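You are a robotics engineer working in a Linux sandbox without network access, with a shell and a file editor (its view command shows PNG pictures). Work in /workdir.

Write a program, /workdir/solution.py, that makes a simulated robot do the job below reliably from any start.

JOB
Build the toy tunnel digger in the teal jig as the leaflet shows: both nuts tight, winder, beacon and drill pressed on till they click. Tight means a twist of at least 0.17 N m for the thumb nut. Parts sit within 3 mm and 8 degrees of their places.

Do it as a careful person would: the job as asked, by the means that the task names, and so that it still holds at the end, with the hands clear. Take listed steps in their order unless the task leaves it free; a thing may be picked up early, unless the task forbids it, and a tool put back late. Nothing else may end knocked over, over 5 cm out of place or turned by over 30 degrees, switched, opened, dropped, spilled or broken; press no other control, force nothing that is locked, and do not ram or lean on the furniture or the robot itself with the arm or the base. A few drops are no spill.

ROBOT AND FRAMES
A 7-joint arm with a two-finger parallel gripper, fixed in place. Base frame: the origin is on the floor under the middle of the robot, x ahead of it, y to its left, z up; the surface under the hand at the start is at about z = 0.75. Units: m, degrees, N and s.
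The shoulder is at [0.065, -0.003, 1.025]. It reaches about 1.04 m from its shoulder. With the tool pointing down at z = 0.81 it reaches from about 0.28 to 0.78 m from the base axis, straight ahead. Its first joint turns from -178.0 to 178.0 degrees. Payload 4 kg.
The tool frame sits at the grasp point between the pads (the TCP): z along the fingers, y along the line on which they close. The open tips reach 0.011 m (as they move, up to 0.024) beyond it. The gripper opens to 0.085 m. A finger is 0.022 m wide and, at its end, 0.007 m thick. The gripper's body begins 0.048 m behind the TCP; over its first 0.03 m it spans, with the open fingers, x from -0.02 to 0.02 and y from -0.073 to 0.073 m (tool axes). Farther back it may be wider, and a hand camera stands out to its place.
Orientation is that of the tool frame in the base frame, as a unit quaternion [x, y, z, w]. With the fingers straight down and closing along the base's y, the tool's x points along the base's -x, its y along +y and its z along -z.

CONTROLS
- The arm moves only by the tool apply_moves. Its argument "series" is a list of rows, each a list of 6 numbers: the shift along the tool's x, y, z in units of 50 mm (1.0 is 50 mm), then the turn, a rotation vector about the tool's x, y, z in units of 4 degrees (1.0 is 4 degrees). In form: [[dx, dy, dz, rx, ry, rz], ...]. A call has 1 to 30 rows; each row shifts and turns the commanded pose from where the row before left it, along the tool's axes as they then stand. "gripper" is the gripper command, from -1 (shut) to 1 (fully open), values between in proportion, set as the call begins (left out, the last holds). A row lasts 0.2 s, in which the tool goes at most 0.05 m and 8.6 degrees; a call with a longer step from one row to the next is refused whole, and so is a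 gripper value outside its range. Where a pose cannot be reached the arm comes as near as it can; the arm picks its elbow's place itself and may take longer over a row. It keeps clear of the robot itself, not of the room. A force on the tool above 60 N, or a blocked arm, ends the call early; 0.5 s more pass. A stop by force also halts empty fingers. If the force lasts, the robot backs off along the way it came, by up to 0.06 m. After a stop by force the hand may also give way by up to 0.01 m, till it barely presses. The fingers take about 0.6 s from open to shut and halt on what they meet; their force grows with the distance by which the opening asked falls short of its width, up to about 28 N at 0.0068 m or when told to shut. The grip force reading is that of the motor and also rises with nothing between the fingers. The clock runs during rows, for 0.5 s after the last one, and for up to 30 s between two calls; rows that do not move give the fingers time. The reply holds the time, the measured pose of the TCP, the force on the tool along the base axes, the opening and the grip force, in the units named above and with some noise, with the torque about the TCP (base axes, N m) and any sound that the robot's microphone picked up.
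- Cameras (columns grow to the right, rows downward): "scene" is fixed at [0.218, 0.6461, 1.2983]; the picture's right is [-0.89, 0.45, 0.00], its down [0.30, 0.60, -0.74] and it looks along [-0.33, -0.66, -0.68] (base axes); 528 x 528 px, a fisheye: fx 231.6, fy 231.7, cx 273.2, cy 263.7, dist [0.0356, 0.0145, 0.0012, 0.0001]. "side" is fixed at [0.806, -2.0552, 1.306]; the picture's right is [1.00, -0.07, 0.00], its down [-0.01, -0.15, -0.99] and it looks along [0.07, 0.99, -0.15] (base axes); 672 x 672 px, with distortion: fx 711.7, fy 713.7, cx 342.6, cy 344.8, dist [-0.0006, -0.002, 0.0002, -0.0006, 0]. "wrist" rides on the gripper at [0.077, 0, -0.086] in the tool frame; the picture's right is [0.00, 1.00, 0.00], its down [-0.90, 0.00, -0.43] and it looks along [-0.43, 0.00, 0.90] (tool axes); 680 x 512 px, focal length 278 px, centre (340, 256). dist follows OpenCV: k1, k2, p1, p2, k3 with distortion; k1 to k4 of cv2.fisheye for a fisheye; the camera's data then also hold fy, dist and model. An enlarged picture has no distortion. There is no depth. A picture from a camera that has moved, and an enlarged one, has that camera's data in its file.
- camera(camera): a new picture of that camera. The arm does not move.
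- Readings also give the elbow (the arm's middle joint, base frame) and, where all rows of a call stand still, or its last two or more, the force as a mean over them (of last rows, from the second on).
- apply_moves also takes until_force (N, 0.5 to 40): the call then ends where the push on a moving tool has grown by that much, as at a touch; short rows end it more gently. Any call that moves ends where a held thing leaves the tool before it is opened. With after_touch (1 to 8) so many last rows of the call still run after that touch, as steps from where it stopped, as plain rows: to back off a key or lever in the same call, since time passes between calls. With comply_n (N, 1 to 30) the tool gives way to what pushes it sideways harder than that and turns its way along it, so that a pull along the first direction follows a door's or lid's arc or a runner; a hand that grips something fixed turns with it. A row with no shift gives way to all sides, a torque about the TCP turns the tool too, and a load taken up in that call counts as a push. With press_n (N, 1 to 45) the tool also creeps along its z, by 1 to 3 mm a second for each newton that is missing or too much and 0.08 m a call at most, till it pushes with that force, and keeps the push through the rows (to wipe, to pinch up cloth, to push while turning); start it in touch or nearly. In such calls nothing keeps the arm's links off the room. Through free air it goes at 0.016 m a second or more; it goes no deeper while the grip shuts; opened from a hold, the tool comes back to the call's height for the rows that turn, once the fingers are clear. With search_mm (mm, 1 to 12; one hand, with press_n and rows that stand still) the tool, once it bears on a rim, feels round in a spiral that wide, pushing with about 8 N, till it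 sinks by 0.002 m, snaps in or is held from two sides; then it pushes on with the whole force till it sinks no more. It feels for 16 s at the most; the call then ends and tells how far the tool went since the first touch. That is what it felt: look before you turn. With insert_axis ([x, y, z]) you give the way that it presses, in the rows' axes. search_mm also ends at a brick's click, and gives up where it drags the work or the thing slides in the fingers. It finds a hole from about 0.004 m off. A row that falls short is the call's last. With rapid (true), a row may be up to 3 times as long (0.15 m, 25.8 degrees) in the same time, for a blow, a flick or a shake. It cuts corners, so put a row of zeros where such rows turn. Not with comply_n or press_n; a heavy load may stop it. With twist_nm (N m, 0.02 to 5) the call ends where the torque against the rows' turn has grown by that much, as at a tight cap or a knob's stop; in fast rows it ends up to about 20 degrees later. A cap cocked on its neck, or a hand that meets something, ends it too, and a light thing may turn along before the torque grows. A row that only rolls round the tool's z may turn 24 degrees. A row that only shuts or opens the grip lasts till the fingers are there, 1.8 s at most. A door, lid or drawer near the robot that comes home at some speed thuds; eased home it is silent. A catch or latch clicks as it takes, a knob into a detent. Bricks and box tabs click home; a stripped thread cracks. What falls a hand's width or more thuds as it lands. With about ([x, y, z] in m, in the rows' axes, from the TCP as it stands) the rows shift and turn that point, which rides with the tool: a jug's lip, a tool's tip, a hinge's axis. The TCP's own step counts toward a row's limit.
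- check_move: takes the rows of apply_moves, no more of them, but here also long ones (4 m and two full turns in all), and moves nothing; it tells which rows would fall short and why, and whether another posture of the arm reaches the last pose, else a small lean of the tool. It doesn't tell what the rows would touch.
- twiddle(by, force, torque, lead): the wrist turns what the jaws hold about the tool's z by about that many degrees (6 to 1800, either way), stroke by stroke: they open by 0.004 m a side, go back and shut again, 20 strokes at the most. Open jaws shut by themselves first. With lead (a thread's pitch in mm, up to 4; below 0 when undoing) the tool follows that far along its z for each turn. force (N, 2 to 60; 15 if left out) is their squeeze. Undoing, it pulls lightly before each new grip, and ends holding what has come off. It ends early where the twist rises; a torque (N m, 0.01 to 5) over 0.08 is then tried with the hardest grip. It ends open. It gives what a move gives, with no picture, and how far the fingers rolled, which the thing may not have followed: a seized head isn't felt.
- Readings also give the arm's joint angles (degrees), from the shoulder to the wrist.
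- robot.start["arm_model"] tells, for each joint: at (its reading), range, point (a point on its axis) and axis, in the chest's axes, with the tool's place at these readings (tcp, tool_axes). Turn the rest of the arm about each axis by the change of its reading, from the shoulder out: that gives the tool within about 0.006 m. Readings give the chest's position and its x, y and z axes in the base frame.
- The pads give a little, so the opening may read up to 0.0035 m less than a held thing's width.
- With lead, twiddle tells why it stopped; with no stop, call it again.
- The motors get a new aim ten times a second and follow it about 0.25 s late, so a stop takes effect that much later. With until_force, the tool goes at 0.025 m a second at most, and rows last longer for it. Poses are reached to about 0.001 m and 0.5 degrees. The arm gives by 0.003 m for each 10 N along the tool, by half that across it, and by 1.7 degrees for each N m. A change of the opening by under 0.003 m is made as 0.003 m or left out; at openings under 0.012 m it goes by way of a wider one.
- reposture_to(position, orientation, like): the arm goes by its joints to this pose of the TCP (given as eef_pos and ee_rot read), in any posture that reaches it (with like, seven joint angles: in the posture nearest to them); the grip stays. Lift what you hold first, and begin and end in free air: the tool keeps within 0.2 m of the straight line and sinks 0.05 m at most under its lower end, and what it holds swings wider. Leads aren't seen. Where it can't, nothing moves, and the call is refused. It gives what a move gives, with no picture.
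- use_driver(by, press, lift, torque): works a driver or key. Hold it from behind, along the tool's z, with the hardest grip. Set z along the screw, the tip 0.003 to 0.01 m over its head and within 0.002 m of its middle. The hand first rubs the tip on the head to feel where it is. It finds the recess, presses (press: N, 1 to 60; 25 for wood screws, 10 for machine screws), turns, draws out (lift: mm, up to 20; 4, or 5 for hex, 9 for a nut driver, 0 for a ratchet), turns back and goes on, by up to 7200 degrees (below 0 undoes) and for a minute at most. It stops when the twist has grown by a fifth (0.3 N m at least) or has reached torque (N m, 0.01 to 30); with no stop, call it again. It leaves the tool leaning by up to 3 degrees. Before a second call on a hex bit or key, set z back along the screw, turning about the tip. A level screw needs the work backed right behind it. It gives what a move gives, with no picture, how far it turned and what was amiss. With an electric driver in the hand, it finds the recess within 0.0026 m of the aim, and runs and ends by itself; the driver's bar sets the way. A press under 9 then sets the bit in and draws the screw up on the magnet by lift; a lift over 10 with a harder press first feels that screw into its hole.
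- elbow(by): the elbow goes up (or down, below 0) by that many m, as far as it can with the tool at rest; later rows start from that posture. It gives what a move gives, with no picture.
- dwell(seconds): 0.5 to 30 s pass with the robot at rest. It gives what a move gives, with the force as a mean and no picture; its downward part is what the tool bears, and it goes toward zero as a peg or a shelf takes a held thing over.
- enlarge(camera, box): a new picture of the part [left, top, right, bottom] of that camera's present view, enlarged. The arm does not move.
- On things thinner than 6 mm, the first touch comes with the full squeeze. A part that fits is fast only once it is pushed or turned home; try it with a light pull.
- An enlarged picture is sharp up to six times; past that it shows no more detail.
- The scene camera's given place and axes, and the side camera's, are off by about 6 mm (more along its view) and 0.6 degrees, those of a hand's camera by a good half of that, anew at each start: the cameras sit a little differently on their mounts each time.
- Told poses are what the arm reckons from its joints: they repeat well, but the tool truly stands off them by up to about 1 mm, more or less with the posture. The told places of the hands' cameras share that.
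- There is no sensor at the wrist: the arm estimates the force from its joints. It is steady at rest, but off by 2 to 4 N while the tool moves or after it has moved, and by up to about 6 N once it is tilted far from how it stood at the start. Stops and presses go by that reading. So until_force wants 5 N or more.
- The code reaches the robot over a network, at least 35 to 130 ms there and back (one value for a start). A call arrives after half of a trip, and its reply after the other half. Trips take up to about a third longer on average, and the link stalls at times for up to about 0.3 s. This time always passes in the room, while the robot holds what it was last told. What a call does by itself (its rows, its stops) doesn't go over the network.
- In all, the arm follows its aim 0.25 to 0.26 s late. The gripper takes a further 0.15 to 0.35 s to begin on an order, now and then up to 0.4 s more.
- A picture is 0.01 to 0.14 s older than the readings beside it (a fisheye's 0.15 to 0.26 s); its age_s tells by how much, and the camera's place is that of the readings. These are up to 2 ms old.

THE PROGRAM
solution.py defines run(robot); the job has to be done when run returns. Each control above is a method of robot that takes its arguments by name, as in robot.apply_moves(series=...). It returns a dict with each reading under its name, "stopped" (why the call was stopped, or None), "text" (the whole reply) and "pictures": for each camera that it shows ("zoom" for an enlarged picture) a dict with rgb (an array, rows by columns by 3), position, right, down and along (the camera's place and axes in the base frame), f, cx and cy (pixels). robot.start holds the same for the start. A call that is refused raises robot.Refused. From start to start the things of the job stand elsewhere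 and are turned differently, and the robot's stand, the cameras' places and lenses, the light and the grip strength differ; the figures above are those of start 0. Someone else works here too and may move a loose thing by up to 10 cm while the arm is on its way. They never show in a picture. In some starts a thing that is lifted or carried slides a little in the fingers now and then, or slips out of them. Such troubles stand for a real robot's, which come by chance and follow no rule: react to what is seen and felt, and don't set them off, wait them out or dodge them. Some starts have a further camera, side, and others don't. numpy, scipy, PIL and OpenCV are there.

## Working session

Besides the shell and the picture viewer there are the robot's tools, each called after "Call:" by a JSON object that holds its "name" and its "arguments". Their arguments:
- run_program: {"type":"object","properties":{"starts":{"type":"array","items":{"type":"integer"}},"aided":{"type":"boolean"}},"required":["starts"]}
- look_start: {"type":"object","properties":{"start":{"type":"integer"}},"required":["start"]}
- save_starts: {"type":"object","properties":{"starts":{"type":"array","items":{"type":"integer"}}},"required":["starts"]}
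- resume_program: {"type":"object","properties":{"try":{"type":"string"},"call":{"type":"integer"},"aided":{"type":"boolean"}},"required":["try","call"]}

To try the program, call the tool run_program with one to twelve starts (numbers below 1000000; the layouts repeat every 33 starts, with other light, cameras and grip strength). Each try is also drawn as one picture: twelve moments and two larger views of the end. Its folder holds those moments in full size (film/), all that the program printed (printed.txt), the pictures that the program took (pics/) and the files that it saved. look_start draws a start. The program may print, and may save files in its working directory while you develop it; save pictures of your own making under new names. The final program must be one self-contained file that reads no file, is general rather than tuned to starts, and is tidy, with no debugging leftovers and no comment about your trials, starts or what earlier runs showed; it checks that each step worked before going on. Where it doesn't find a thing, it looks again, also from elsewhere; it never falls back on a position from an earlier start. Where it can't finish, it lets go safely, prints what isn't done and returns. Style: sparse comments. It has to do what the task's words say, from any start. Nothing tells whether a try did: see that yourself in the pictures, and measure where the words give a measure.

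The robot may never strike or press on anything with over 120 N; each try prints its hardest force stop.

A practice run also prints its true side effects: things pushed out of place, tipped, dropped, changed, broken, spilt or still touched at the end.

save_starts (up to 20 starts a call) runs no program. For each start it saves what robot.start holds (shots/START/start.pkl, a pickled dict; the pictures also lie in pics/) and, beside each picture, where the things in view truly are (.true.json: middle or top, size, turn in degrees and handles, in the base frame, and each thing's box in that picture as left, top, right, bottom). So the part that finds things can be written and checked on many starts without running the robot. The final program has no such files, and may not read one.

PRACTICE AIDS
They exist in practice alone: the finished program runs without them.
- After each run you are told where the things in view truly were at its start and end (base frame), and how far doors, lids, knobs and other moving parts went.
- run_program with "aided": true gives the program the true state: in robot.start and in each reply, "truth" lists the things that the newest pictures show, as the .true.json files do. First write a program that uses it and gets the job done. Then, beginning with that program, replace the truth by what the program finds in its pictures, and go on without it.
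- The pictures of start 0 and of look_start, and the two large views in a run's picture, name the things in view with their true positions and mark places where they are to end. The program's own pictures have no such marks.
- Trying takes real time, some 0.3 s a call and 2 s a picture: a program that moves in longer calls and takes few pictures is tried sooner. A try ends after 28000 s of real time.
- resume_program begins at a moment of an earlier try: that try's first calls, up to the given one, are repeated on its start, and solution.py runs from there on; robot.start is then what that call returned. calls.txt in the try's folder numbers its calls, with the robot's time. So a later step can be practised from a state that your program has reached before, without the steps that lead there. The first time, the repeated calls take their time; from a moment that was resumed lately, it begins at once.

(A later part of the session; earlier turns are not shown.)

```bash
cd /workdir && sed -n 1000,1560p solution.py
```

```text
    def attitudes(self):
        """Turns spread evenly over the ways in which the part can come to lie, and the angle between neighbours."""
        tumbles = len(self.stands) > 1 and self.shape.radius < 0.08
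        for step in (8, 11, 15, 20):
            k, kept = np.arange(41253 // step ** 2), [self.stands[0][2, :3]]
            z = 1 - (2 * k + 1) / len(k)
            for up in np.c_[np.sqrt(1 - z * z)[:, None] * np.c_[np.cos(2.4 * k), np.sin(2.4 * k)], z]:
                fresh = (self.alike[:, :3, :3] @ up @ np.transpose(kept)).max() < np.cos(np.radians(0.7 * step))
                if fresh and (tumbles or angle(up, kept[0]) < 36):
                    kept.append(up)
            if len(kept) * 360 / step < 2000 and np.radians(step) * self.shape.radius > 5 * MM:
                break
        return [rot(EZ, yaw) @ turn_onto(up, EZ) for up in kept for yaw in range(0, 360, step)], step


def gear_kind(colour, teeth, r, hub, toppled):
    """A toppled gear is turned a quarter back, from where it tips onto its face by itself."""
    axes = [rot(EZ, share * 360 / teeth) @ EY for share in (0, 0.33, 0.67)]
    falls = [fall for axis in axes for fall in ((axis, toppled - 85, (0, 0, 15), 2 * hub),
                                                (axis, toppled, (0, 0, 3), 2 * r - 2, toppled - 85))]
    return Kind(gear_shape(colour, teeth, r, hub), pinches((0, 0, 15), EY, 2 * hub, (6.5,)),
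                turns(360 / teeth), 360 / teeth, falls=falls)


def make_kinds():
    spun, half = turns(15), turns(180)
    along_body = [(x, abs(x) / 40) for x in (0, -15, 15, -40, 40, -70, 70)]
    return {
        'shell': Kind(shell_shape(),
                      [g for x, cost in along_body for g in pinches((x, 0, 17), EY, 56, (9,), cost=cost)]
                      + [g for y in (-18.5, 18.5) for g in pinches_round((19, y, 33), 8, (5.5,), cost=3)],
                      falls=[(EX, 90 * side, (19, 18.5 * side, 39), 8, 0, 3) for side in (-1, 1)]),
        'chassis': Kind(chassis_shape(),
                        [g for x, cost in along_body for g in pinches((x, 0, 22), EY, 56, (8,), cost=cost)]
                        + pinches_round((0, 0, 52), 6, (12,), cost=2.5),
                        falls=[(EX, by, (0, 0, 52), 6, 0, 3) for by in (-90, 90)]),
        'drill': Kind(drill_shape(), pinches((3, 0, 0), EY, 70.1, (2, -3), (0, 9, -9, 18, -18)), turns(60, EX),
                      stand=pose((0, 0, 33.23 * MM), rot(EY, 18.62) @ rot(EX, 30))),
        'axle': Kind(axle_shape(),
                     pinches((0, 37.3, 22), EY, 12.4, (4,), (0,))
                     + pinches((0, 37.3, 0), EX, 53.8, (7,), cost=1.5, fitting=np.inf)
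                     + pinches((0, 0, 0), EX, 6, (7,), cost=1, fitting=np.inf),
                     [A @ B for A in half for B in turns(10, EY)], 180, stand=pose((0, 0, 26.9 * MM)), count=2,
                     falls=[(EX, 90, (0, 37.3, 0), 53.8)]),
        'cab': Kind(cab_shape(),
                    pinches((0, 0, 14), EY, 44, (8,)) + pinches_by_corners((0, 0, 14), 62.2, (8,), (33, 45, 57)),
                    turns(90), 90, falls=[(EY, 90, (0, 0, 14), 44), (EY, 162.5, (0, 0, 10), 44, 90)]),
        'shaft': Kind(shaft_shape(),
                      pinches((42, 0, 0), EY, 14, (6,), PITCHES[:5])
                      + pinches((-46, 0, 0), EY, 22, (5,), PITCHES[:5], cost=0.6),
                      turns(10, EX), stand=pose((0, 0, 22 * MM)), falls=[(EY, 0.9, (42, 0, 0), 14)]),
        'red gear': gear_kind('red', 18, 19.1, 7, 123),
        'blue gear': gear_kind('blue', 14, 15.7, 6.2, 115.5),
        'seat': Kind(seat_shape(),
                     pinches((0, 0, 12), EY, 24, (4.5,)) + pinches((0, 0, 12), EX, 24, (4.5,), cost=0.3)
                     + pinches_by_corners((0, 0, 12), 32.7, (4.5,), (30, 45, 60, 120, 135, 150)),
                     falls=[(axis, by, (0, 0, 11), 24) for axis in (EX, EY) for by in (90, -90)]
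                     + [(EY, 138.4, (0, 0, 5), 24, 90)]),
        'nut': Kind(nut_shape(), pinches((0, 0, 10), EY, 24.8, (5,)), spun, 0, count=2,
                    falls=[(EY, 90, (0, 0, 12), 24.8), (EY, 180, (0, 0, 2), 24.8, 90)]),
        'beacon': Kind(beacon_shape(), pinches((0, 0, 9), EY, 18, (6,)), spun, 0, falls=[(EY, 90, (0, 0, 13), 18)]),
        'pipe': Kind(pipe_shape(), pinches((0, 0, 36), EY, 14, (11, 3)), spun, 0, count=2,
                     falls=[(EY, 92, (0, 0, 26), 14)]),
        'motor': Kind(motor_shape(), pinches((0, 0, 38), EY, 32, (6,)) + pinches((0, 0, 38), EX, 36, (6,), cost=0.2),
                      half, 180, falls=[(EY, 90, (0, 0, 26), 32), (EX, 90, (0, 0, 26), 36)]),
        'winder': Kind(winder_shape(), pinches((0, 0, 26), EY, 4.8, (8,)) + pinches((0, 0, 26), EX, 29.8, (7,), cost=1),
                       half, 180, falls=[(EX, 103, (0, 1.5, 27), 29.8)]),
    }


class Thing:
    def __init__(self, name, shape, T, kind=None):
        self.name, self.shape, self.pose, self.kind = name, shape, T, kind


def bodies(things):
    return [(t.shape, t.pose) for t in things]


def nearby(pairs, point, distance):
    return [(shape, T) for shape, T in pairs if np.linalg.norm(np.clip(point, *shape.bounds(T)) - point) < distance]


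def depths(pts, others):
    return np.min([other.depth(apply(inv(place), pts)) for other, place in others], 0)


def room_for(shape, T, others):
    """The odds that a part can be at a pose. It may overlap its neighbours a little, having pushed them as it fell."""
    if clearance(shape, T, others) > -2.5 * MM:
        return 1.0
    return 0.8 * (np.mean(depths(apply(T, shape.skin[:300]), others) < 0.5 * MM) < 0.2)


def pinpoint(views, shape, period, starts, spread, known, keep=4):
    """Searches the level round each start, through all turns about the upright; returns scored poses, best first."""
    step = max(1.5 * MM, shape.radius / 14)
    turn = np.degrees(1.6 * step / shape.radius)
    rough, found = [], []
    for T in starts:
        shown, others = seeing(views, shape, T, 4), nearby(known, T[:3, 3], 0.15)
        if shown:
            poses = turned(shape, T, np.arange(0, period or 1, turn))
            best = best_of(shown[:1], shape, poses, grid(spread, step), 0.7 * step, others, 3)
            rough += [(score, S, shown, others) for score, S in best]
    for _, T, shown, others in sorted(rough, key=lambda r: -r[0])[:keep]:
        finer = turned(shape, T, np.arange(-2, 3) * turn / 3 if period else [0])
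        _, T = best_of(shown[:2], shape, finer, grid(step, step / 3), 0.3 * step, others)[0]
        slack = 5, 5, 0.6, 0, 0, 10 if period else 0
        T = fit(shown, shape, T, slack, others, reaches=(step / MM / 2 + 0.7, 1.2, 0.8))
        score, count = agreement(shown, shape, T, others)
        whole = max(view.inside(view.project(apply(T, shape.corners))).mean() for view in shown)
        found.append((score * count / (count + 10) * min(1, 0.3 + whole) * room_for(shape, T, others), T))
    return sorted(found, key=lambda f: -f[0])


def discover(views, kind, stand, area, known):
    """Scored poses at which a part of this kind seems to stand apart from all that is known."""
    shape = kind.shape
    middle = apply(stand, shape.middle)
    spots = likely_spots(views, shape, area, middle[2], known, 16 if shape.solids[0].colour in PLAIN else 6)
    starts, spread = [shifted(stand, p - middle) for p in spots], np.clip(0.8 * shape.radius, 0.014, 0.055)
    return pinpoint(views, shape, kind.period_at(stand), starts, spread, known, 10)


def resting_on(shape, T, others):
    """Whether a part touches something without being sunk in it; pegs in its holes don't count."""
    return np.percentile(depths(apply(T, shape.probes), others), 4) > -2 * MM and clearance(shape, T, others) < 3 * MM


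def polish(views, shape, T, step, turn, others, bench, grades=(0.5, 0.25)):
    """Refines a rough pose in all six ways; returns it with its score if the part could rest there."""
    for fine in grades:
        angles = np.radians(grid(fine * turn, fine * turn, np.eye(3)))
        poses = [nudge(T, np.r_[0, 0, 0, a], apply(T, shape.middle)) for a in angles]
        _, T = best_of(views, shape, poses, grid(2 * fine * step, fine * step, np.eye(3)), fine * step, most=120)[0]
    T = fit(views, shape, T, (4, 4, 4, 8, 8, 8), others, reaches=(step / MM / 2 + 1, 1.8, 1.3, 0.9, 0.6))
    score, count = agreement(views, shape, T, others)
    return [(score * count / (count + 10), T)] if resting_on(shape, T, [*others, bench]) else []


def rummage(views, kind, point, spread, known, bench):
    """Searches round a point for a part lying anyhow on or against other things; returns scored poses, best first."""
    shape, (attitudes, turn) = kind.shape, kind.attitudes()
    others, step = nearby(known, point, spread + 2 * shape.radius), max(2 * MM, 0.4 * np.radians(turn) * shape.radius)
    views = [view.apart_from(others) for view in views]
    lens, top = views[0].cam[:3, 3], max([other.bounds(T)[1][2] for other, T in others], default=BENCH)
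    rough = []
    for z in np.arange(BENCH + 0.022, top + 0.03, 0.04):
        centre = point + (lens - point) * (z - point[2]) / (lens[2] - point[2])
        poses = [pose(centre - R @ shape.middle, R) for R in attitudes]
        for score, T in best_of(views[:1], shape, poses, grid(spread, step), 0.7 * step, keep=600, most=100):
            middle = apply(T, shape.middle)
            turned_back = np.radians(rotvec(turn_onto(centre - lens, middle - lens)))
            rough.append((score, unit(middle - lens), nudge(T, np.r_[0, 0, 0, turned_back], middle)))
    rays, ranged = [], []
    for _, ray, T in sorted(rough, key=lambda r: -r[0]):
        if len(rays) < 120 and sum(angle(ray, other) < 1.5 for other in rays) < 30:
            rays.append(ray)
            ranged += best_of(views, shape, [T], grid(0.03, step, [ray]), 0.7 * step)
    found = []
    for _, T in sorted(ranged, key=lambda r: -r[0])[:14]:
        if sum(gap(T, other)[0] < 2 * step for _, other in found) < 5:
            found += polish(views, shape, T, step, turn, others, bench)
    return sorted(found, key=lambda f: -f[0])


# ---------------------------------------------------------------- planning

HOVER = 0.05
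ROOMY = 0.008
OFF_BENCH = 1.5 * MM
Stance = collections.namedtuple('Stance', 'cost turn opening')
Plan = collections.namedtuple('Plan', 'cost grip pick place target')
NO_PLAN = Plan(np.inf, None, None, None, None)


class Site:
    """A pose of a part and the best way to hold it there with each grip; exit is the way out of a fitting."""

    def __init__(self, kind, T, obstacles, bench, exit=None):
        self.kind, self.pose, self.bench, self.exit = kind, T, bench, exit
        self.obstacles = nearby(obstacles, T[:3, 3], 0.45)
        self.tools = T @ kind.alike @ np.array([g.tool for g in kind.grips])[:, None]
        self.strains = strain(self.tools)
        if exit is not None:
            self.strains[np.linalg.norm(wrist_of(self.tools) + exit - SHOULDER, axis=-1) > FULL_REACH + 0.008] += 6
        self.stance = functools.cache(self.find_stance)

    def crowding(self, T, width, opening):
        back = -HOVER * T[:3, 2] if self.exit is None else self.exit
        shut, wide = hand_shape(width), hand_shape(opening)
        dip = OFF_BENCH - clearance(shut, T, [self.bench], OFF_BENCH)
        if dip > OFF_BENCH or clearance(wide, T, [(self.kind.shape, self.pose)], MM) < MM:
            return np.inf
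        least = clearance(shut, T, self.obstacles, ROOMY)
        for share in (0, 0.3, 0.65, 1):
            least = clearance(wide, shifted(T, share * back), self.obstacles, least)
            if least < 0.1 * MM:
                return np.inf
        return 3 * (1 - least / ROOMY) ** 2 + 5 * ramp(least, 1.1 * MM, 0) + 5 * (dip > 0) + dip / MM

    def find_stance(self, i):
        width, best = self.kind.grips[i].width, Stance(np.inf, None, None)
        for k in np.argsort(self.strains[i]):
            for spare, extra in ((14 * MM, 0), (6.5 * MM, 0.6)) if self.exit is None else ((6 * MM, 0),):
                cost, opening = self.strains[i, k] + extra, min(width + spare, 0.085)
                if cost < best.cost - 0.1:
                    cost += self.crowding(self.tools[i, k], width, opening)
                    if cost < best.cost:
                        best = Stance(cost, self.kind.alike[k], opening)
        return best

    def has_grip(self, most):
        return any(self.stance(i).cost < most for i in np.argsort(self.strains.min(1)))


def first_move(sites):
    """The first move of the cheapest chain that takes a part from the first site to the last, by way of any others."""
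    grips, goal = sites[0].kind.grips, len(sites) - 1
    own = np.array([g.cost + 2 for g in grips])
    costs = np.array([site.strains.min(1) for site in sites])
    fitting = np.zeros_like(costs)
    if sites[goal].exit is not None:
        fitting[goal] = [g.fitting for g in grips]
    while True:
        to_go = np.r_[np.full(goal, np.inf), 0]
        for _ in range(4):
            onward = costs + fitting + to_go[:, None]
            totals = costs + own + onward.min(0)
            to_go = np.r_[totals.min(1)[:goal], 0]
        if to_go[0] == np.inf:
            return NO_PLAN
        chain = [(0, totals[0].argmin())]
        while len(chain) < 8 and (site := onward[:, chain[-1][1]].argmin()) != goal:
            chain += [(site, chain[-1][1]), (site, totals[site].argmin())]
        chain.append((goal, chain[-1][1]))
        # Costs start as hopes; a site is searched for clashes only once the best chain runs through it.
        for site, grip in [chain[0], *chain[:0:-1]]:
            if costs[site, grip] != sites[site].stance(grip).cost:
                costs[site, grip] = sites[site].stance(grip).cost
                break
        else:
            target, grip = sites[chain[1][0]], chain[1][1]
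            return Plan(to_go[0], grips[grip], sites[0].stance(grip), target.stance(grip), target)


def free_spots(kind, stand, area, obstacles, near, period):
    """Poses in which a part could rest on the bench, apart from other things and handy for the arm."""
    (frame, lo, hi), cell, found = area, 0.004, []
    size = np.int32((hi - lo) / cell)
    free = np.pad(np.ones(size[::-1] - 4, np.uint8), 2)
    for shape, T in obstacles:
        for solid in shape.solids:
            cv2.fillConvexPoly(free, cv2.convexHull(np.int32((apply(inv(frame) @ T, solid.pts)[:, :2] - lo) / cell)), 0)
    room = cv2.distanceTransform(free, cv2.DIST_L2, 5) * cell
    cells = np.mgrid[:size[0]:3, :size[1]:3].reshape(2, -1).T
    pts = apply(frame, np.c_[lo + (cells + 0.5) * cell, np.zeros(len(cells))])
    reach = np.linalg.norm((pts - SHOULDER)[:, :2], axis=1)
    handy = 2 * np.abs(reach - 0.52) + 0.5 * np.linalg.norm(pts - near, axis=1)
    centred = shifted(stand, -apply(stand, kind.shape.middle) * [1, 1, 0])
    for yaw in np.arange(0, period or 1, 30):
        footprint = apply(flat(0, 0, 0, yaw) @ centred, kind.shape.probes)[:, :2]
        outline = np.unique(np.rint(footprint / cell).astype(int), axis=0)
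< truncated lines 265-276 >
...ad holds (shape, pose in the tool frame) pairs."""
    def lift(T, margin):
        for height in np.arange(0, 0.32, 0.012):
            up = within_reach(shifted(T, height * EZ))
            if all(clearance(shape, up @ at, obstacles, margin) >= margin for shape, at in load):
                return height
        return np.inf

    best, least, courses = None, np.inf, ([start, target], [start, *aside, target])
    for (margin, cost), corners in itertools.product(((0.016, 0), (0.006, 0.2)), courses):
        if cost + length(corners) < least - 0.15:
            ways = (swing(corners, step, 8, upright) for upright in (0, 0.4, 0.8))
            path = next((way for way in ways if passable([within_reach(T) for T in way[1:-1]] or [target])), None)
            if path is None:
                continue
            lifts = np.array([0, *[lift(T, margin) for T in path], 0])
            lifts = np.max([lifts[:-2], lifts[1:-1], lifts[2:]], 0)
            if np.isfinite(lifts).all():
                path = [start, *[within_reach(shifted(T, h * EZ)) for T, h in zip(path, lifts)], target]
                cost += length(path) + 3 * (max(T[2, 3] for T in path) - max(start[2, 3], target[2, 3]))
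                if cost < least:
                    best, least = path, cost
    return best and [T for a, b in zip(best, best[1:]) if max(gap(a, b)) > 1e-4 for T in line(a, b, 1.1 * step, 8.4)]


# ---------------------------------------------------------------- seeing and handling things on the bench

class Trouble(Exception):
    """A step went wrong in a way that another try may mend."""


class Blocked(Trouble):
    """The hand can't get at a part."""

    def __init__(self, thing):
        super().__init__(f'no grip on the {thing.name}')
        self.thing = thing


class Lost(Exception):
    """The job can't go on."""


class Workplace:
    def __init__(self, robot):
        self.arm, self.kinds = Arm(robot), make_kinds()
        self.things, self.walls, self.fitted = [], [], {}
        self.jig = self.area = self.held = self.held_width = self.grip = self.opening = None
        self.bench = block((-1.5, 1.5), (-1.5, 1.5), (-0.05, 0)), flat(0, 0, BENCH)
        self.clutter = block((-1.5, 1.5), (-1.5, 1.5), (0, 0.07)), flat(0, 0, BENCH)

    def known(self, *without):
        return bodies(t for t in self.things if t not in without)

    def loose(self):
        return [t for t in self.things if t.kind and t not in self.fitted]

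    def site(self, thing, T, exit=None):
        return Site(thing.kind, T, self.known(thing) + self.walls, self.bench, exit)

    def travel(self, target):
        arm = self.arm
        load = [(hand_shape(arm.width), np.eye(4))] + ([(self.held.shape, inv(self.grip))] if self.held else [])
        ground = self.bench if self.held else self.clutter
        obstacles = [(bulk(shape), T) for shape, T in self.known(self.held)] + self.walls + [ground]
        frame = self.jig.pose if self.jig else np.eye(4)
        for _ in range(3):
            aside = [shifted(T, -frame[:3, 1] * max((inv(frame) @ T)[1, 3] + 0.07, 0)) for T in (arm.aim, target)]
            path = route(arm.aim, target, load, obstacles, aside, 0.025 if self.held else 0.04)
            if path is None:
                raise Trouble('no free way')
            if arm.glide(path):
                return
            if self.held:
                self.mind_hold()
            if arm.reply['stopped'] and 'left the tool' not in arm.reply['stopped']:
                break
            arm.raise_elbow(8)
        raise Trouble('the arm was stopped on its way')

    def gaze(self, point, distance, lean=10, spin=0, side=0):
        """Points the camera at a place; tells whether the arm could."""
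        obstacles = self.known() + self.walls + [self.bench]
        for more in (0, 8, -8, 16, -16, 25, -25, 35):
            T = self.arm.facing(point, distance, lean + more, spin, side)
            if np.isfinite(strain(T)) and clearance(hand_shape(self.arm.width), T, obstacles) >= 0.02:
                with contextlib.suppress(Trouble):
                    self.travel(T)
                    return True
        return False

    def patch(self, u, v, height=0.0):
        return self.arm.photo(apply(self.jig.pose, box(u, v, (0, height))), 0.005)

    def find_jig(self):
        arm, shape = self.arm, jig_shape()
        ahead = azimuth(arm.tool[:3, 3])
        for distance, side in itertools.product((0.5, 0.38), (0, -22, 22, -40, 40)):
            point = SHOULDER * [1, 1, 0] + rot(EZ, ahead + side) @ [0.6, 0, BENCH]
            if not self.gaze(point, distance, 14, 0, side):
                continue
            view = arm.photo()
            pixels = view.smooth(2.0).reshape(-1, 3)
            white = np.median(pixels[pixels.min(1) > np.percentile(pixels.min(1), 75)], 0)
            arm.white = 255 * white / white.max()
            area = flat(*point), np.full(2, -0.5), np.full(2, 0.5)
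            starts = [flat(*p[:2], BENCH, azimuth(p) - 90 + a) for p in likely_spots([view], shape, area, 0.025, [], 3)
                      for a in range(-60, 61, 5)]
            for _, T in best_of([view], shape, starts, grid(0.03, 0.005), 0.005):
                T = fit([view], shape, T, (30, 30, 5, 0, 0, 10), reaches=(6, 4, 3, 2))
                if agreement([view], shape, T)[0] > 0.25:
                    self.jig = Thing('jig', shape, T)
                    self.things += [self.jig, Thing('leaflet', leaflet_shape(), T @ flat(0, 0.085, 0))]
                    return
        raise Lost('the jig was not found')

    def sweep(self):
        """Enlarged pictures that cover the bench."""
        views = []
        for u in (0.38, 0.03, -0.28):
            if self.gaze(apply(self.jig.pose, (u, 0.01, 0)), 0.5):
                views += [self.patch((u - 0.185, u + 0.185), (v - 0.1, v + 0.1)) for v in (-0.15, 0.02, 0.19)]
        return views

    def measure_up(self):
        """Calibrates the camera on the jig, then finds the leaflet, the bench's edges and the parts."""
        jig, leaflet = self.things
        views = self.sweep()
        if not views:
            raise Lost('the bench could not be looked over')
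        stands = [seeing(views, jig.shape, jig.pose, 1)]
        for spin, aside, distance in ((90, 0, 0.27), (0, -0.13, 0.24), (0, 0.13, 0.24), (-90, 0, 0.27)):
            if self.gaze(apply(jig.pose, (aside, 0, 0.03)), distance, 0, spin):
                stands.append([self.patch((0, u), (-0.055, 0.055), 0.03) for u in (-0.115, 0.115)])
        for _ in range(2):
            frame = jig.pose = calibrate(self.arm, stands, jig.shape, jig.pose)

        starts = [frame @ flat(0, 0.09, 0, a) for a in range(-8, 9, 2)]
        shifts = grid(0.1, 0.005, (frame[:3, 0], 0.4 * frame[:3, 1]))
        _, T = best_of(views, leaflet.shape, starts, shifts, 0.004, bodies([jig]))[0]
        leaflet.pose = fit(views, leaflet.shape, T, (20, 20, 1, 0, 0, 4), bodies([jig]), reaches=(6, 4, 3, 2, 1.5))
        left, front, back = [bench_edge(views, frame, outward, span, self.known())
                             for outward, span in ((-EX, (-0.25, 0.15)), (-EY, (-0.3, 0.4)), (EY, (-0.55, 0.35)))]
        self.area = frame, np.array([-left, -front]), np.array([0.7, back])
        self.walls = [(block((-left - 0.5, -left - 0.1), (-1, 1), (0, 1)), frame),
                      (block((-1, 1), (back + 0.03, back + 0.5), (0, 1)), frame)]

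        self.take_stock(views)

    def take_stock(self, views):
        doubtful = []
        for name, kind in self.kinds.items():
            found = discover(views, kind, kind.stands[0], self.area, self.known())
            for _ in range(kind.count):
                found = [f for f in found if clearance(kind.shape, f[1], self.known()) > -2.5 * MM]
                score, T = found[0] if found else (0, self.jig.pose)
                thing = Thing(name, kind.shape, T, kind)
                (self.things if score > 0.2 else doubtful).append(thing)
        for thing in doubtful:
            self.things.append(thing)
            self.search(thing)
        shaft = next(t for t in self.things if t.name == 'shaft')
        self.things.append(Thing('rest', rest_shape(), flat(*shaft.pose[:2, 3], BENCH, yaw_of(shaft.pose))))

    def inspect(self, thing):
        """Measures a standing part from close by; tells whether it is there."""
        shape, others = thing.shape, nearby(self.known(thing), thing.pose[:3, 3], 0.2)
        views = [self.arm.photo(apply(thing.pose, shape.corners), 0.015)]
        period, fits = thing.kind.period_at(thing.pose), []
        for k, start in enumerate(turned(shape, thing.pose, np.arange(0, period or 1, 90))):
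            T = settle(views, shape, start, 8 * MM, min(np.degrees(5 * MM / shape.radius), period / 2), others)
            score, count = agreement(views, shape, T, others)
            fits.append((score * (0.93 if k else 1), count, T))
        score, count, T = max(fits, key=lambda f: f[0])
        if score < 0.3 or count < 20:
            return False
        thing.pose = T
        return True

    def study(self, thing, point, spread):
        """Works out from close pictures how a part lies round a point; tells whether it is there."""
        kind, shape, views, known = thing.kind, thing.shape, [], self.known()
        half = spread + min(shape.radius, 0.08)
        for lean, side in ((0, 0), (10, 28), (10, -28), (35, 0)):
            if len(views) < 3 and self.gaze(point, 0.19 + half, lean, 0, side):
                views.append(self.arm.photo(point + grid(half, half, (EX, EY, 0.5 * EZ))))
        starts = [shifted(stand, np.r_[(point - apply(stand, shape.middle))[:2], BENCH]) for stand in kind.stands]
        found = [f for T in starts for f in pinpoint(views, shape, kind.period_at(T), [T], spread, known)]
        others = nearby(known, point, half)
        for score, T in sorted(found, key=lambda f: -f[0])[:5]:
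            if score < 0.55:
                tipped = polish(views, shape, T, 2 * MM, 12, others, self.bench, (1, 0.5, 0.25))
                found += [(0.88 * s, S) for s, S in tipped]
        if views and others and all(score < 0.55 for score, _ in found):
            found += [(0.88 * score, T) for score, T in rummage(views, kind, point, spread, known, self.bench)]
        score, T = max(found, key=lambda f: f[0], default=(0, None))
        if score > 0.3:
            thing.pose = T
        return score > 0.3

    def leads(self, thing):
        """Places (point, spread) where a missing part may be: round its last place, all over the bench, on the toy."""
        kind, centre = thing.kind, np.r_[apply(thing.pose, thing.shape.middle)[:2], BENCH]
        area = self.area[0], self.area[1] - [0.08, 0], self.area[2]

        def shown(views, most):
            found = [f for stand in kind.stands for f in discover(views, kind, stand, area, self.known())]
            found.sort(key=lambda f: -f[0])
            return [(apply(T, kind.shape.middle), max(0.012, 0.4 * kind.shape.radius))
                    for score, T in found[:most] if score > max(0.07, 0.45 * found[0][0])]
        for spin in (0, 70):
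            if self.gaze(centre, 0.36, 0, spin):
                corners = apply(flat(*centre, yaw_of(self.arm.tool)), box((-0.11, 0.11), (-0.14, 0.14), (0, 0)))
                yield from shown([self.arm.photo(corners)], 4)
            if nearby(self.known(), centre + 0.02 * EZ, 0.07):
                yield centre + 0.035 * EZ, 0.07
        yield from shown(self.sweep(), 8)
        for u in (-0.07, 0.07):
            yield apply(self.jig.pose, (u, 0, 0.05)), 0.07

    def search(self, thing):
        tried = []
        self.things.remove(thing)
        try:
            for point, spread in self.leads(thing):
                if not any(np.linalg.norm(point - p) < 0.012 and spread <= s for p, s in tried):
                    tried.append((point, spread))
                    if self.study(thing, point, spread):
                        return
        finally:
            self.things.append(thing)
        raise Lost(f'the {thing.name} was not found')

    def spots(self, thing, obstacles=()):
        """Free sites on the bench for a part: upright, lying as it does now, or halfway back from upside down."""
        kind, T, obstacles = thing.kind, thing.pose, [*self.known(thing), *obstacles]
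        leans = [angle(kind.alike[:, :3, :3] @ S[2, :3], T[2, :3]).min() for S in kind.stands]
        stands = [S for S, lean in zip(kind.stands[1:], leans[1:]) if lean < (95 if leans[0] > 110 else 50)]
        stands += kind.stands[:thing.name != 'shaft']
        return [self.site(thing, spot) for S in stands
                for spot in free_spots(kind, S, self.area, obstacles, T[:3, 3], kind.period_at(S))]

    def plan(self, thing, goal):
        """A way to take a part to the goal site, or else to a place on the bench from which it can be taken further."""
        source = self.site(thing, thing.pose)
        plan = first_move([source, goal])
        if plan.cost > 6:
            plan = first_move([source, *self.spots(thing), goal])
        if not plan.grip:
            raise Blocked(thing)
        return plan

    def pick(self, thing, goal):
        """Takes a part off the bench; returns the plan by which it is held."""
        arm = self.arm
        for _ in range(5):
            plan = self.plan(thing, goal)
            grip = plan.pick.turn @ plan.grip.tool
            before = thing.pose
            hover = within_reach(before @ grip @ flat(0, 0, -HOVER))
            if clearance(hand_shape(arm.width), hover, self.known()) < 4 * MM:
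                self.travel(within_reach(shifted(hover, 0.04 * EZ)))
                arm.open_to(plan.pick.opening)
            self.travel(hover)
            arm.open_to(plan.pick.opening)
            if not self.inspect(thing):
                self.search(thing)
            elif np.all(np.less(gap(before @ grip, thing.pose @ grip), (4 * MM, 5))):
                break
        else:
            raise Trouble(f'the {thing.name} would not keep still')
        T = thing.pose @ grip
        end = shifted(T, (OFF_BENCH - clearance(hand_shape(plan.grip.width), T, [self.bench], OFF_BENCH)) * EZ)
        arm.steer(end @ flat(0, 0, -0.02), end, 0.004)
        if gap(end, arm.tool)[0] < 3 * MM and self.seize(thing, plan.grip.width):
            offset = apply(inv(T), arm.tool[:3, 3]) * [1, 0, 1]
            self.grip, self.opening = plan.place.turn @ plan.grip.tool @ pose(offset), plan.place.opening
            arm.run(line(arm.aim, within_reach(shifted(arm.aim, 0.02 * EZ)), 0.007))
            self.mind_hold()
            return plan
        thing.kind.grips = [g._replace(cost=g.cost + 1.5) if g is plan.grip else g for g in thing.kind.grips]
        arm.open_to(plan.pick.opening)
        arm.run(line(arm.aim, within_reach(T @ flat(0, 0, -HOVER)), 0.02))
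        raise Trouble(f'the {thing.name} was not gripped')

    def seize(self, thing, width):
```

```bash
cd /workdir && sed -n 1560,2058p solution.py
```

```text
    def seize(self, thing, width):
        self.arm.open_to(0)
        self.arm.emptied = False
        if max(width - 4 * MM, 0.6 * width) < self.arm.width < width + 3 * MM:
            self.held, self.held_width = thing, self.arm.width
        return self.held is not None

    def holding(self):
        return self.held is not None and self.arm.width > 0.5 * self.held_width and not self.arm.emptied

    def mind_hold(self):
        if not self.holding():
            raise Trouble(f'the {self.held.name} slipped out')

    def check_hold(self, view):
        """Measures how the held part sits: as gripped, sunk and swung, slid or twisted. Tells whether that shows."""
        shape, tool = self.held.shape, self.arm.tool
        self.mind_hold()
        expected, closing, centre = tool @ inv(self.grip), tool[:3, 1], tool[:3, 3]
        others, down = nearby(self.known(self.held), centre, 0.15), unit(closing * closing[2] - EZ)
        axes, ray = np.c_[np.cross(closing, down), closing, down], unit(centre - view.cam[:3, 3])
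        swung = [nudge(expected, np.r_[0, 0, 0, np.radians(a) * closing], centre) for a in np.arange(-30, 31, 2.0)]
        sunk = best_of([view], shape, swung, grid(0.008, 0.001, [down]) + 0.007 * down, 0.6 * MM, others)[0][1]
        slid = best_of([view], shape, [shifted(T, z * down) for T in swung for z in (0, 0.006)],
                       grid(0.01, 0.001, (axes[:, 0], 0.2 * closing)), 0.6 * MM, others)[0][1]
        found = []
        for start, slack, odds in ((expected, (0.7, 0.5, 0.05, 1, 1, 1), 1), (sunk, (0.1, 0.5, 3, 1.5, 4, 1.5), 0.88),
                                   (slid, (3, 0.5, 3, 1.5, 4, 1.5), 0.78)):
            T = fit([view], shape, start, slack, others, axes, about=centre)
            # One picture tells little about depth, so a small error of it must not count against a pose.
            score = max(agreement([view], shape, shifted(T, k * 1.2 * MM * ray), others)[0] for k in range(-2, 3))
            aside, _, lower = (apply(T @ inv(expected), centre) - centre) @ axes
            odds = min(odds, 0.6 if lower < -1.2 * MM else 0.78 if abs(aside) > 1.6 * MM else 1)
            found.append((score * odds / (1 + (gap(T, expected)[1] / 45) ** 2), T))
        if all(score < 0.3 for score, _ in found):
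            twists = itertools.product(range(-21, 22, 3), range(-60, 61, 6), (-8, -4, 0, 4, 8))
            poses = [nudge(expected, np.r_[0, 0, 0, axes @ np.radians(a)], centre) for a in twists]
            shifts = grid(0.012, 0.0015, (axes[:, 0], down)) + 0.006 * down
            for _, T in best_of([view], shape, poses, shifts, 1.3 * MM, keep=6, most=100):
                T = fit([view], shape, T, (3, 2, 3, 4, 4, 4), others, axes, about=centre)
                found.append((0.7 * agreement([view], shape, T, others)[0], T))
        score, T = max(found, key=lambda f: f[0])
        if score > 0.12:
            self.grip, self.held.pose = inv(T) @ tool, T
        return score > 0.2

    def let_go(self, exit):
        arm = self.arm
        self.held.pose, self.held = arm.tool @ inv(self.grip), None
        arm.run([arm.tool], rest=1)
        arm.open_to(self.opening)
        arm.run(line(arm.aim, within_reach(shifted(arm.aim, exit)), 0.012), rest=1)

    def set_down(self, T):
        arm, thing = self.arm, self.held
        self.travel(within_reach(shifted(T @ self.grip, 0.025 * EZ)))
        before = self.grip
        self.check_hold(arm.photo(apply(arm.tool @ inv(self.grip), thing.shape.corners), 0.015))
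        obstacles = self.known(thing) + self.walls + [self.bench]
        if not (workable(T @ self.grip) and clearance(hand_shape(self.opening), T @ self.grip, obstacles) > 0):
            T = T @ before @ inv(self.grip)
            T = shifted(T, (BENCH - apply(T, thing.shape.corners)[:, 2].min()) * EZ)
        if arm.feel(shifted(T @ self.grip, 0.008 * EZ), 0.005):
            arm.feel(shifted(T @ self.grip, -2 * MM * EZ))
        self.let_go(0.04 * EZ)
        thing.pose = T

    def bring(self, thing, goal):
        """Takes hold of a part so that it can go to the goal site, setting it down for a new grip where need be."""
        for _ in range(5):
            plan = self.pick(thing, goal)
            if plan.target is goal:
                return
            self.set_down(plan.target.pose)
        raise Trouble(f'no good grip on the {thing.name}')

    def resting_place(self):
        """Where the held part can be put on the bench: in one of its stands if possible, else as it hangs."""
        thing, tool = self.held, self.arm.tool
        thing.pose = tool @ inv(self.grip)
        hanging = thing.kind.resting(turn_onto(thing.pose[2, :3], EZ))
        obstacles = self.known(thing) + self.walls + [self.bench]
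        for places in ([site.pose @ S for site in self.spots(thing) for S in thing.kind.alike],
                       free_spots(thing.kind, hanging, self.area, self.known(thing), tool[:3, 3], period=360)):
            for T in sorted(places, key=lambda T: strain(T @ self.grip) + 2 * gap(T, tool)[0]):
                hand = T @ self.grip
                if np.isfinite(strain(hand)) and clearance(hand_shape(self.opening), hand, obstacles) > 0.5 * MM:
                    return T
        raise Lost(f'there is no room to put the {thing.name} down')

    def catch(self):
        """After a slip the fingers may have shut on a thinner end of the part; then it counts as held by that."""
        arm = self.arm
        arm.open_to(0)
        if arm.width > 2 * MM:
            T, tips = arm.tool @ inv(self.grip), apply(arm.tool, finger_reach(arm.width) * EZ)
            sunk = max(self.held.shape.bounds(T)[1][2] - tips[2] - 8 * MM, 0)
            self.grip, self.held_width, arm.emptied = inv(shifted(T, -sunk * EZ)) @ arm.tool, arm.width, False

    def recover(self):
        """Empties the hand: a held part goes back onto the bench, a lost one is looked for."""
        thing, arm = self.held, self.arm
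        if thing and not self.holding():
            self.catch()
        if self.holding():
            self.set_down(self.resting_place())
        elif thing:
            self.held, thing.pose = None, arm.tool @ inv(self.grip)
            thing.pose = flat(*thing.pose[:2, 3], BENCH) @ thing.kind.stands[0]
            self.search(thing)
            for other in self.loose():
                if other is not thing and clearance(thing.shape, thing.pose, bodies([other])) < 2 * MM:
                    if self.gaze(other.pose[:3, 3], 0.25, 0) and not self.inspect(other):
                        self.search(other)


# ---------------------------------------------------------------- the job

class Step:
    """Heights in mm along the way in. entry: the part is clear of the toy; snug: its close fit begins;
    caught: it can no longer miss its place; stop: it first comes to rest."""

    def __init__(self, name, support, at, heights, yaw=0.0):
        self.name, self.support, self.place = name, support, flat(*np.array(at) * MM, yaw)
        self.entry, self.snug, self.caught, self.stop = np.array(heights) * MM


STEPS = [Step('chassis', 'jig', (0, 0, 28.1), (12, 12, 4, 0)),
         Step('axle', 'chassis', (-66, 0, 13.5), (45, 19, 6.5, 0)),
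         Step('axle', 'chassis', (66, 0, 13.5), (45, 19, 6.5, 0)),
         Step('motor', 'chassis', (-40, 0, 3), (27, 8, 2.7, 0)),
         Step('red gear', 'chassis', (0, 0, 19.6), (50, 50, 8, 0)),
         Step('blue gear', 'chassis', (33, 0, 19.6), (17, 17, 5.7, 0), yaw=180 / 14),
         Step('shaft', 'chassis', (86, 0, 38), (11, 11, 3.7, 0)),
         Step('shell', 'chassis', (0, 0, 30), (40, 27, 8, 0)),
         Step('nut', 'shell', (0, 0, 25.4), (23, 14, 10.5, 6.2)),
         Step('nut', 'shell', (-82, 0, 25.4), (23, 14, 10.5, 6.2)),
         Step('winder', 'shell', (-40, 0, 26), (19, 13, 7, 1.6)),
         Step('seat', 'shell', (56, 0, 25.4), (6, 6, 2.2, 0)),
         Step('cab', 'shell', (56, 0, 25.4), (31, 6, 2.2, 0)),
         Step('beacon', 'cab', (0, 0, 42), (7, 7, 3.5, 1.3)),
         Step('pipe', 'shell', (19, 18.5, 25.4), (15, 15, 8, 0)),
         Step('pipe', 'shell', (19, -18.5, 25.4), (15, 15, 8, 0)),
         Step('drill', 'shaft', (19, 0, 0), (26, 20, 9, 3))]
THREAD_LEAD = 1 * MM
PRESSED = ('winder', 'beacon', 'drill')
PEGS = {'nut': stud_shape, 'winder': spindle_shape}
# Parts that a knock could unseat, each with the part that hides it or stands on it later.
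UNSECURED = {**dict.fromkeys(('axle', 'motor', 'red gear', 'blue gear', 'shaft'), 'shell'),
             'seat': 'cab', 'cab': 'beacon', 'pipe': None}


class Builder(Workplace):
    def __init__(self, robot):
        super().__init__(robot)
        self.peg_offsets, self.nut_heights = {}, {}

    def remaining(self):
        return [step for step in STEPS if step not in self.fitted.values()]

    def named(self, name):
        return next(t for t in [self.jig, *self.fitted] if t.name == name)

    def home(self, step):
        return self.named(step.support).pose @ step.place @ self.peg_offsets.get(step, np.eye(4))

    def way_out(self, step):
        return self.home(step)[:3, 0] if step.name == 'drill' else EZ

    def short(self, step):
        """How far the held part still is from home, along its way in."""
        return (self.arm.tool @ inv(self.grip) - self.home(step))[:3, 3] @ self.way_out(step)

    def fetch(self, step):
        thing = min([t for t in self.loose() if t.name == step.name], key=lambda t: gap(t.pose, self.home(step))[0])
        self.bring(thing, self.site(thing, self.home(step), (step.entry + 0.015) * self.way_out(step)))

    def finished_toy(self):
        places, toy = {'jig': self.jig.pose}, []
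        for step in STEPS:
            places[step.name] = places[step.support] @ step.place
            toy.append((self.kinds[step.name].shape, places[step.name]))
        return toy

    def hemmed_in(self):
        """A loose part that the growing toy would put out of reach."""
        toy, fixed = self.finished_toy(), bodies(t for t in self.things if not t.kind)
        turn = {t: max(k for k, step in enumerate(STEPS) if step.name == t.name) for t in self.loose()}
        for thing, last in turn.items():
            later = bodies(t for t in turn if t is not thing and turn[t] >= last)
            if not Site(thing.kind, thing.pose, fixed + toy[:last] + later, self.bench).has_grip(3):
                if self.site(thing, thing.pose).has_grip(3):
                    return thing

    def put_aside(self, thing, obstacles=()):
        source = self.site(thing, thing.pose)
        goals = self.spots(thing, [*self.finished_toy(), *obstacles])
        if goals:
            goal = min(goals, key=lambda site: first_move([source, site]).cost)
            self.bring(thing, goal)
            self.set_down(goal.pose)

    def make_room(self):
        while thing := self.hemmed_in():
            before = thing.pose
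            self.put_aside(thing)
            if thing.pose is before:
                return

    def unblock(self, thing):
        """Looks again at a part that the hand can't get at, and moves a loose neighbour that is in the way."""
        self.search(thing)
        for other in sorted(self.loose(), key=lambda t: gap(t.pose, thing.pose)[0])[:6]:
            if Site(thing.kind, thing.pose, self.known(thing, other) + self.walls, self.bench).has_grip(4):
                if other is not thing:
                    self.put_aside(other, [(block((-0.06, 0.06), (-0.06, 0.06), (0, 0.05)), flat(*thing.pose[:3, 3]))])
                return

    def close_up(self, shape, *poses):
        """A picture of a part on or over the toy, and whether it served to locate the toy, which has play."""
        view = self.arm.photo(np.vstack([apply(T, shape.corners) for T in poses]), max(0.015, 0.045 - shape.radius))
        body = next(t for name in ('shell', 'chassis', 'jig') for t in [self.jig, *self.fitted] if t.name == name)
        others, middle = nearby(self.known(body), poses[0][:3, 3], 0.2), poses[0][:3, 3]
        fits = [fit([view], body.shape, body.pose, (1.2, 1.2, 0, 0, 0, 0.7), others, about=middle),
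                settle([view], body.shape, body.pose, 6 * MM, 3, others, middle)]
        (near, count), (far, _) = [agreement([view], body.shape, T, others) for T in fits]
        move = fits[far > 1.12 * near] @ inv(body.pose)
        if max(near, far) < 0.25 or count < 60:
            return view, False
        for thing in self.fitted or [self.jig]:
            thing.pose = move @ thing.pose
        return view, True

    def find_peg(self, step, view):
        """Measures a peg that comes up through the shell, where it has play."""
        peg, place = PEGS[step.name](), self.named('shell').pose @ step.place
        others = bodies(t for t in self.things if t is self.held or t.name in ('shell', 'nut'))
        T = settle([view], peg, place, 2.4 * MM, 0, others)
        score, count = agreement([view], peg, T, others)
        if score > 0.2 and count > 20 and gap(place, T)[0] < 2.8 * MM:
            self.peg_offsets[step] = inv(place) @ T
            return True
        return False

    def find_support(self, step, view):
        support, middle = self.named(step.support), self.home(step)[:3, 3]
        others = nearby(self.known(support), middle, 0.2)
        slack = 0.8, 0.8, 0, 0, 0, 0.3
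        T = fit([view], support.shape, support.pose, slack, others, about=middle, reaches=(1.5, 1, 0.6, 0.4))
        score, _ = agreement([view], support.shape, T, others)
        if score > 0.15:
            support.pose = T
        return score > 0.15

    def take_aim(self, step):
        """Over the part's place, measures the part in the fingers and what it goes onto."""
        arm, thing = self.arm, self.held

        def hover():
            return shifted(self.home(step), (step.entry + 0.015) * self.way_out(step)) @ self.grip
        for aside in (0, 0.05):
            self.travel(within_reach(shifted(hover(), -aside * self.jig.pose[:3, 1])))
            thing.pose = arm.tool @ inv(self.grip)
            view, located = self.close_up(thing.shape, self.home(step), thing.pose)
            if not self.check_hold(view):
                raise Trouble(f'the {thing.name} lies askew in the fingers')
            if not (workable(self.home(step) @ self.grip)
                    and clearance(hand_shape(arm.width), self.home(step) @ self.grip, self.known(thing)) > -0.7 * MM):
                raise Trouble(f'the {thing.name} has slid too far in the fingers')
            if located and (self.find_peg if step.name in PEGS else self.find_support)(step, view):
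                break
        if np.any(np.greater(gap(arm.aim, within_reach(hover())), (0.008, 3))):
            self.travel(within_reach(hover()))

    def lower(self, step):
        """Brings the held part to rest in its place; tells whether it got there."""
        arm, home, out = self.arm, self.home(step), self.way_out(step)
        via, ledge, end = [shifted(home, h * out) @ self.grip for h in (step.snug + 2 * MM, 9 * MM, -2.5 * MM)]

        def held_up(height):
            return height < self.short(step) < step.snug + 3 * MM and self.holding()
        if step.name != 'shaft':
            arm.steer(via, end)
        elif arm.steer(via, ledge):
            # If its collar came down on a bearing, the shaft would swing in the fingers unfelt.
            arm.sway(end, 1.6 * MM * home[:3, 0], 7)
        for force in (7, 9):
            if held_up(step.stop + 2.2 * MM):
                arm.feel(end, 0.0015, force)
        # Feeling round on the cab would drag it off its seat.
        if held_up(step.caught) and step.support != 'cab':
            arm.grope(-out)
        for radius in (1.5 * MM, 2.5 * MM):
            if step.name == 'shell' and held_up(1.5 * MM):
                arm.wiggle(radius)
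        self.mind_hold()
        return self.short(step) < (2 * MM if step.name == 'shell' else step.caught)

    def insert(self, step):
        """Puts the held part in, and presses it till it clicks where it has to; tells whether that worked."""
        arm, out = self.arm, self.way_out(step)
        arm.sounds = []
        if not self.lower(step):
            return False
        if step.name == 'nut' and self.short(step) < 2.5 * MM:
            self.withdraw(step)
            self.grip = pose((0, 0, 14 * MM), rot(EX, 180)) @ self.grip
            raise Trouble('the nut is upside down: its thread does not catch')
        if step.name in PRESSED:
            for force in (10, 16, 22, 28):
                if not self.clicked():
                    arm.feel(shifted(arm.aim, -0.022 * out), 0.0015, force)
            return self.clicked()
        return True

    def withdraw(self, step):
        self.arm.feel(shifted(self.arm.aim, (step.entry + 0.012 - self.short(step)) * self.way_out(step)), 0.005, 20)
        self.arm.trim()

    def clicked(self):
        return any('snap' in sound or 'click' in sound for sound in self.arm.sounds)

    def stroke(self, centre):
        """The tool's first pose and its turn for strokes on a nut: half turns, opening across the toy where the
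        fingers clear the pegs; at the end of the arm's reach shorter ones, leaning outward."""
        across = [pose(centre, self.jig.pose[:3, :3] @ rot(EZ, a) @ DOWN) for a in (0, 180)]
        first, span = max(across, key=lambda T: posture(T).roll), 180
        for lean, shorter in ((5, 110), (9, 90)):
            if posture(shifted(first, 0.015 * EZ)).reach > FULL_REACH:
                R = rot(EZ, azimuth(centre) + shorter / 2) @ rot(EY, -lean) @ rot(EZ, 180) @ DOWN
                first, span = pose(centre, R), shorter
        return first, span

    def tighten(self, nut):
        """Screws a nut down stroke by stroke, till several strokes in a row end early at the twist asked for."""
        arm, step, height, stiff, first = self.arm, self.fitted[nut], self.nut_heights[nut], 0, None
        for _ in range(60):
            if first is None:
                first, span = self.stroke(np.r_[nut.pose[:2, 3], self.home(step)[2, 3] + 9 * MM + finger_reach(0.0248)])
                down = EZ if span == 180 else -first[2, :3]
                arm.open_to(0.036)
                self.travel(within_reach(shifted(first, (height + 0.02) * EZ)))
            arm.trim()
            arm.run([shifted(first, (height + z) * EZ) for z in (0.006, 0.003, 0)])
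            astride = arm.tool[2, 3] - first[2, 3] < height + 2 * MM
            if astride:
                arm.open_to(0)
            if not astride or arm.width < 0.02:
                arm.open_to(0.036)
                arm.run([within_reach(shifted(arm.aim, 0.035 * EZ))], rest=2)
                self.locate(step, nut, height)
                first = None
                continue
            free = arm.spin(span, down, twist_nm=0.25)
            turned = wrap(yaw_of(first) - yaw_of(arm.aim) - 90) + 90
            self.nut_heights[nut] = height = max(height - turned / 360 * THREAD_LEAD, 0)
            stiff = stiff + 1 if not free and turned < 45 else 0
            arm.open_to(0.036)
            if stiff >= (3 if height < MM else 6):
                arm.run([shifted(arm.aim, 0.009 * EZ), within_reach(shifted(arm.aim, 0.035 * EZ))], rest=2)
                self.locate(step, nut, height)
                return
            arm.run([shifted(arm.aim, 0.009 * EZ)])
            arm.spin(-turned, down)
        raise Lost('a nut does not get tight')

    def fasten(self):
        """Tightens the new nut, then an earlier one that stopped high: the shell may have sunk under it since."""
        for nut in reversed(self.nut_heights):
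            if self.nut_heights[nut] > MM:
                self.tighten(nut)

    def locate(self, step, thing, height=0.0):
        """Measures a part as standing in its place on the toy. Gives the picture, and how well that bears it out."""
        shape = thing.shape
        thing.pose = shifted(self.home(step), height * EZ)
        view, _ = self.close_up(shape, thing.pose)
        home, turn = shifted(self.home(step), height * EZ), min(thing.kind.period / 2, 8)
        others = nearby(self.known(thing), home[:3, 3], 0.2)
        fits = [fit([view], shape, home, (1.5, 1.5, 0.1, 0, 0, turn / 4), others),
                settle([view], shape, home, 3 * MM, turn, others)]
        near, far = [agreement([view], shape, T, others)[0] for T in fits]
        thing.pose = fits[far > 1.12 * near]
        return view, max(near, far) * (gap(home, thing.pose)[0] < 3.5 * MM)

    def confirm(self, step, thing, height=0.0):
        """Makes sure that a part has gone all the way into its place, looking from other sides when in doubt."""
        shape, home, seated, raised = thing.shape, shifted(self.home(step), height * EZ), 0, []

        def offsets(T):
            return apply(T, shape.corners) - apply(thing.pose, shape.corners)
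        for side in (0, 20, -20):
            if len(raised) < 2 and (not side or self.gaze(home[:3, 3], 0.2, 5, 0, side)):
                view, score = self.locate(step, thing, height)
                rival, T = perched([view], shape, thing.pose, nearby(self.known(thing), home[:3, 3], 0.2))
                if rival > max(1.4 * score, 0.4) and offsets(T)[:, 2].max() > 2.5 * MM:
                    raised.append(T)
                elif score > 0.25:
                    seated += 1
                if seated > len(raised):
                    return
        self.fitted.pop(thing, None)
        if len(raised) > seated:
            thing.pose = raised[-1]
            raise Trouble(f'the {thing.name} has not gone all the way in')
        self.search(thing)
        if min(np.abs(offsets(home @ S)).max() for S in thing.kind.alike) > 4.5 * MM:
            raise Trouble(f'the {thing.name} is not in its place')
        thing.pose = shifted(home, (apply(thing.pose, shape.middle) - apply(home, shape.middle)) * [1, 1, 0])

    def review(self, point, reach):
        """After a mishap at a point, looks at the fitted parts nearby; any that it unseated count as loose again."""
        for thing, step in list(self.fitted.items()):
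            exposed = thing.name in UNSECURED and not any(t.name == UNSECURED[thing.name] for t in self.fitted)
            place = thing.pose[:3, 3]
            if exposed and np.linalg.norm((place - point)[:2]) < reach and self.gaze(place, 0.2, 0):
                with contextlib.suppress(Trouble):
                    self.confirm(step, thing)
                    self.fitted[thing] = step

    def install(self):
        """Fits the first part that the toy lacks; returns its step."""
        step = self.remaining()[0]
        self.fetch(step)
        thing = self.held
        for _ in range(4):
            self.take_aim(step)
            if self.insert(step):
                break
            self.withdraw(step)
        else:
            raise Trouble(f'the {step.name} does not go in')
        self.let_go(0.04 * EZ)
        if step.name in PRESSED:
            self.locate(step, thing)
        else:
            self.confirm(step, thing, step.stop)
        if step.name == 'nut':
            self.nut_heights[thing] = step.stop
        if step.name == 'shell':
            # The shell hides the chassis from now on, and stands on its studs.
            move = thing.pose @ inv(self.home(step))
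            for inner in self.fitted:
                inner.pose = move @ inner.pose
        self.fitted[thing] = step
        return step

    def persist(self, action):
        """Tries an action till it works, putting right in between what went wrong."""
        reason, mishaps = None, []
        for _ in range(8):
            try:
                self.recover()
                while mishaps:
                    self.review(*mishaps.pop())
                if isinstance(reason, Blocked):
                    self.unblock(reason.thing)
                return action()
            except Trouble as trouble:
                reason = trouble
                if self.held:
                    shape = self.held.shape
                    mishaps.append((apply(self.arm.tool @ inv(self.grip), shape.middle), 0.04 + shape.radius))
        raise Lost(reason)

    def build(self):
        self.arm.unwind()
        self.find_jig()
        self.measure_up()
        self.persist(self.make_room)
        for _ in range(2 * len(STEPS)):
            if self.remaining() and self.persist(self.install).name == 'nut':
                self.persist(self.fasten)

    def stand_clear(self):
        """Puts down whatever the hand still holds, and lifts the hand."""
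        arm = self.arm
        with contextlib.suppress(Trouble, Lost, arm.robot.Refused):
            if self.holding():
                self.set_down(self.resting_place())
        if self.holding():
            arm.feel(shifted(arm.aim, (BENCH - arm.aim[2, 3]) * EZ), 0.005)
            self.let_go(0.04 * EZ)
        arm.feel(within_reach(shifted(arm.aim, max(BENCH + 0.25 - arm.aim[2, 3], 0.01) * EZ)), 0.005, 15)


def run(robot):
    builder = Builder(robot)
    try:
        builder.build()
    except Exception as reason:
        print(f'Cannot go on: {reason}.')
    builder.stand_clear()
    if builder.remaining():
        print(f'Not fitted: {", ".join(step.name for step in builder.remaining())}.')
    else:
        print('All parts are fitted.')
    if any(height > 2 * MM for height in builder.nut_heights.values()):
        print('A nut is not fully down.')
```

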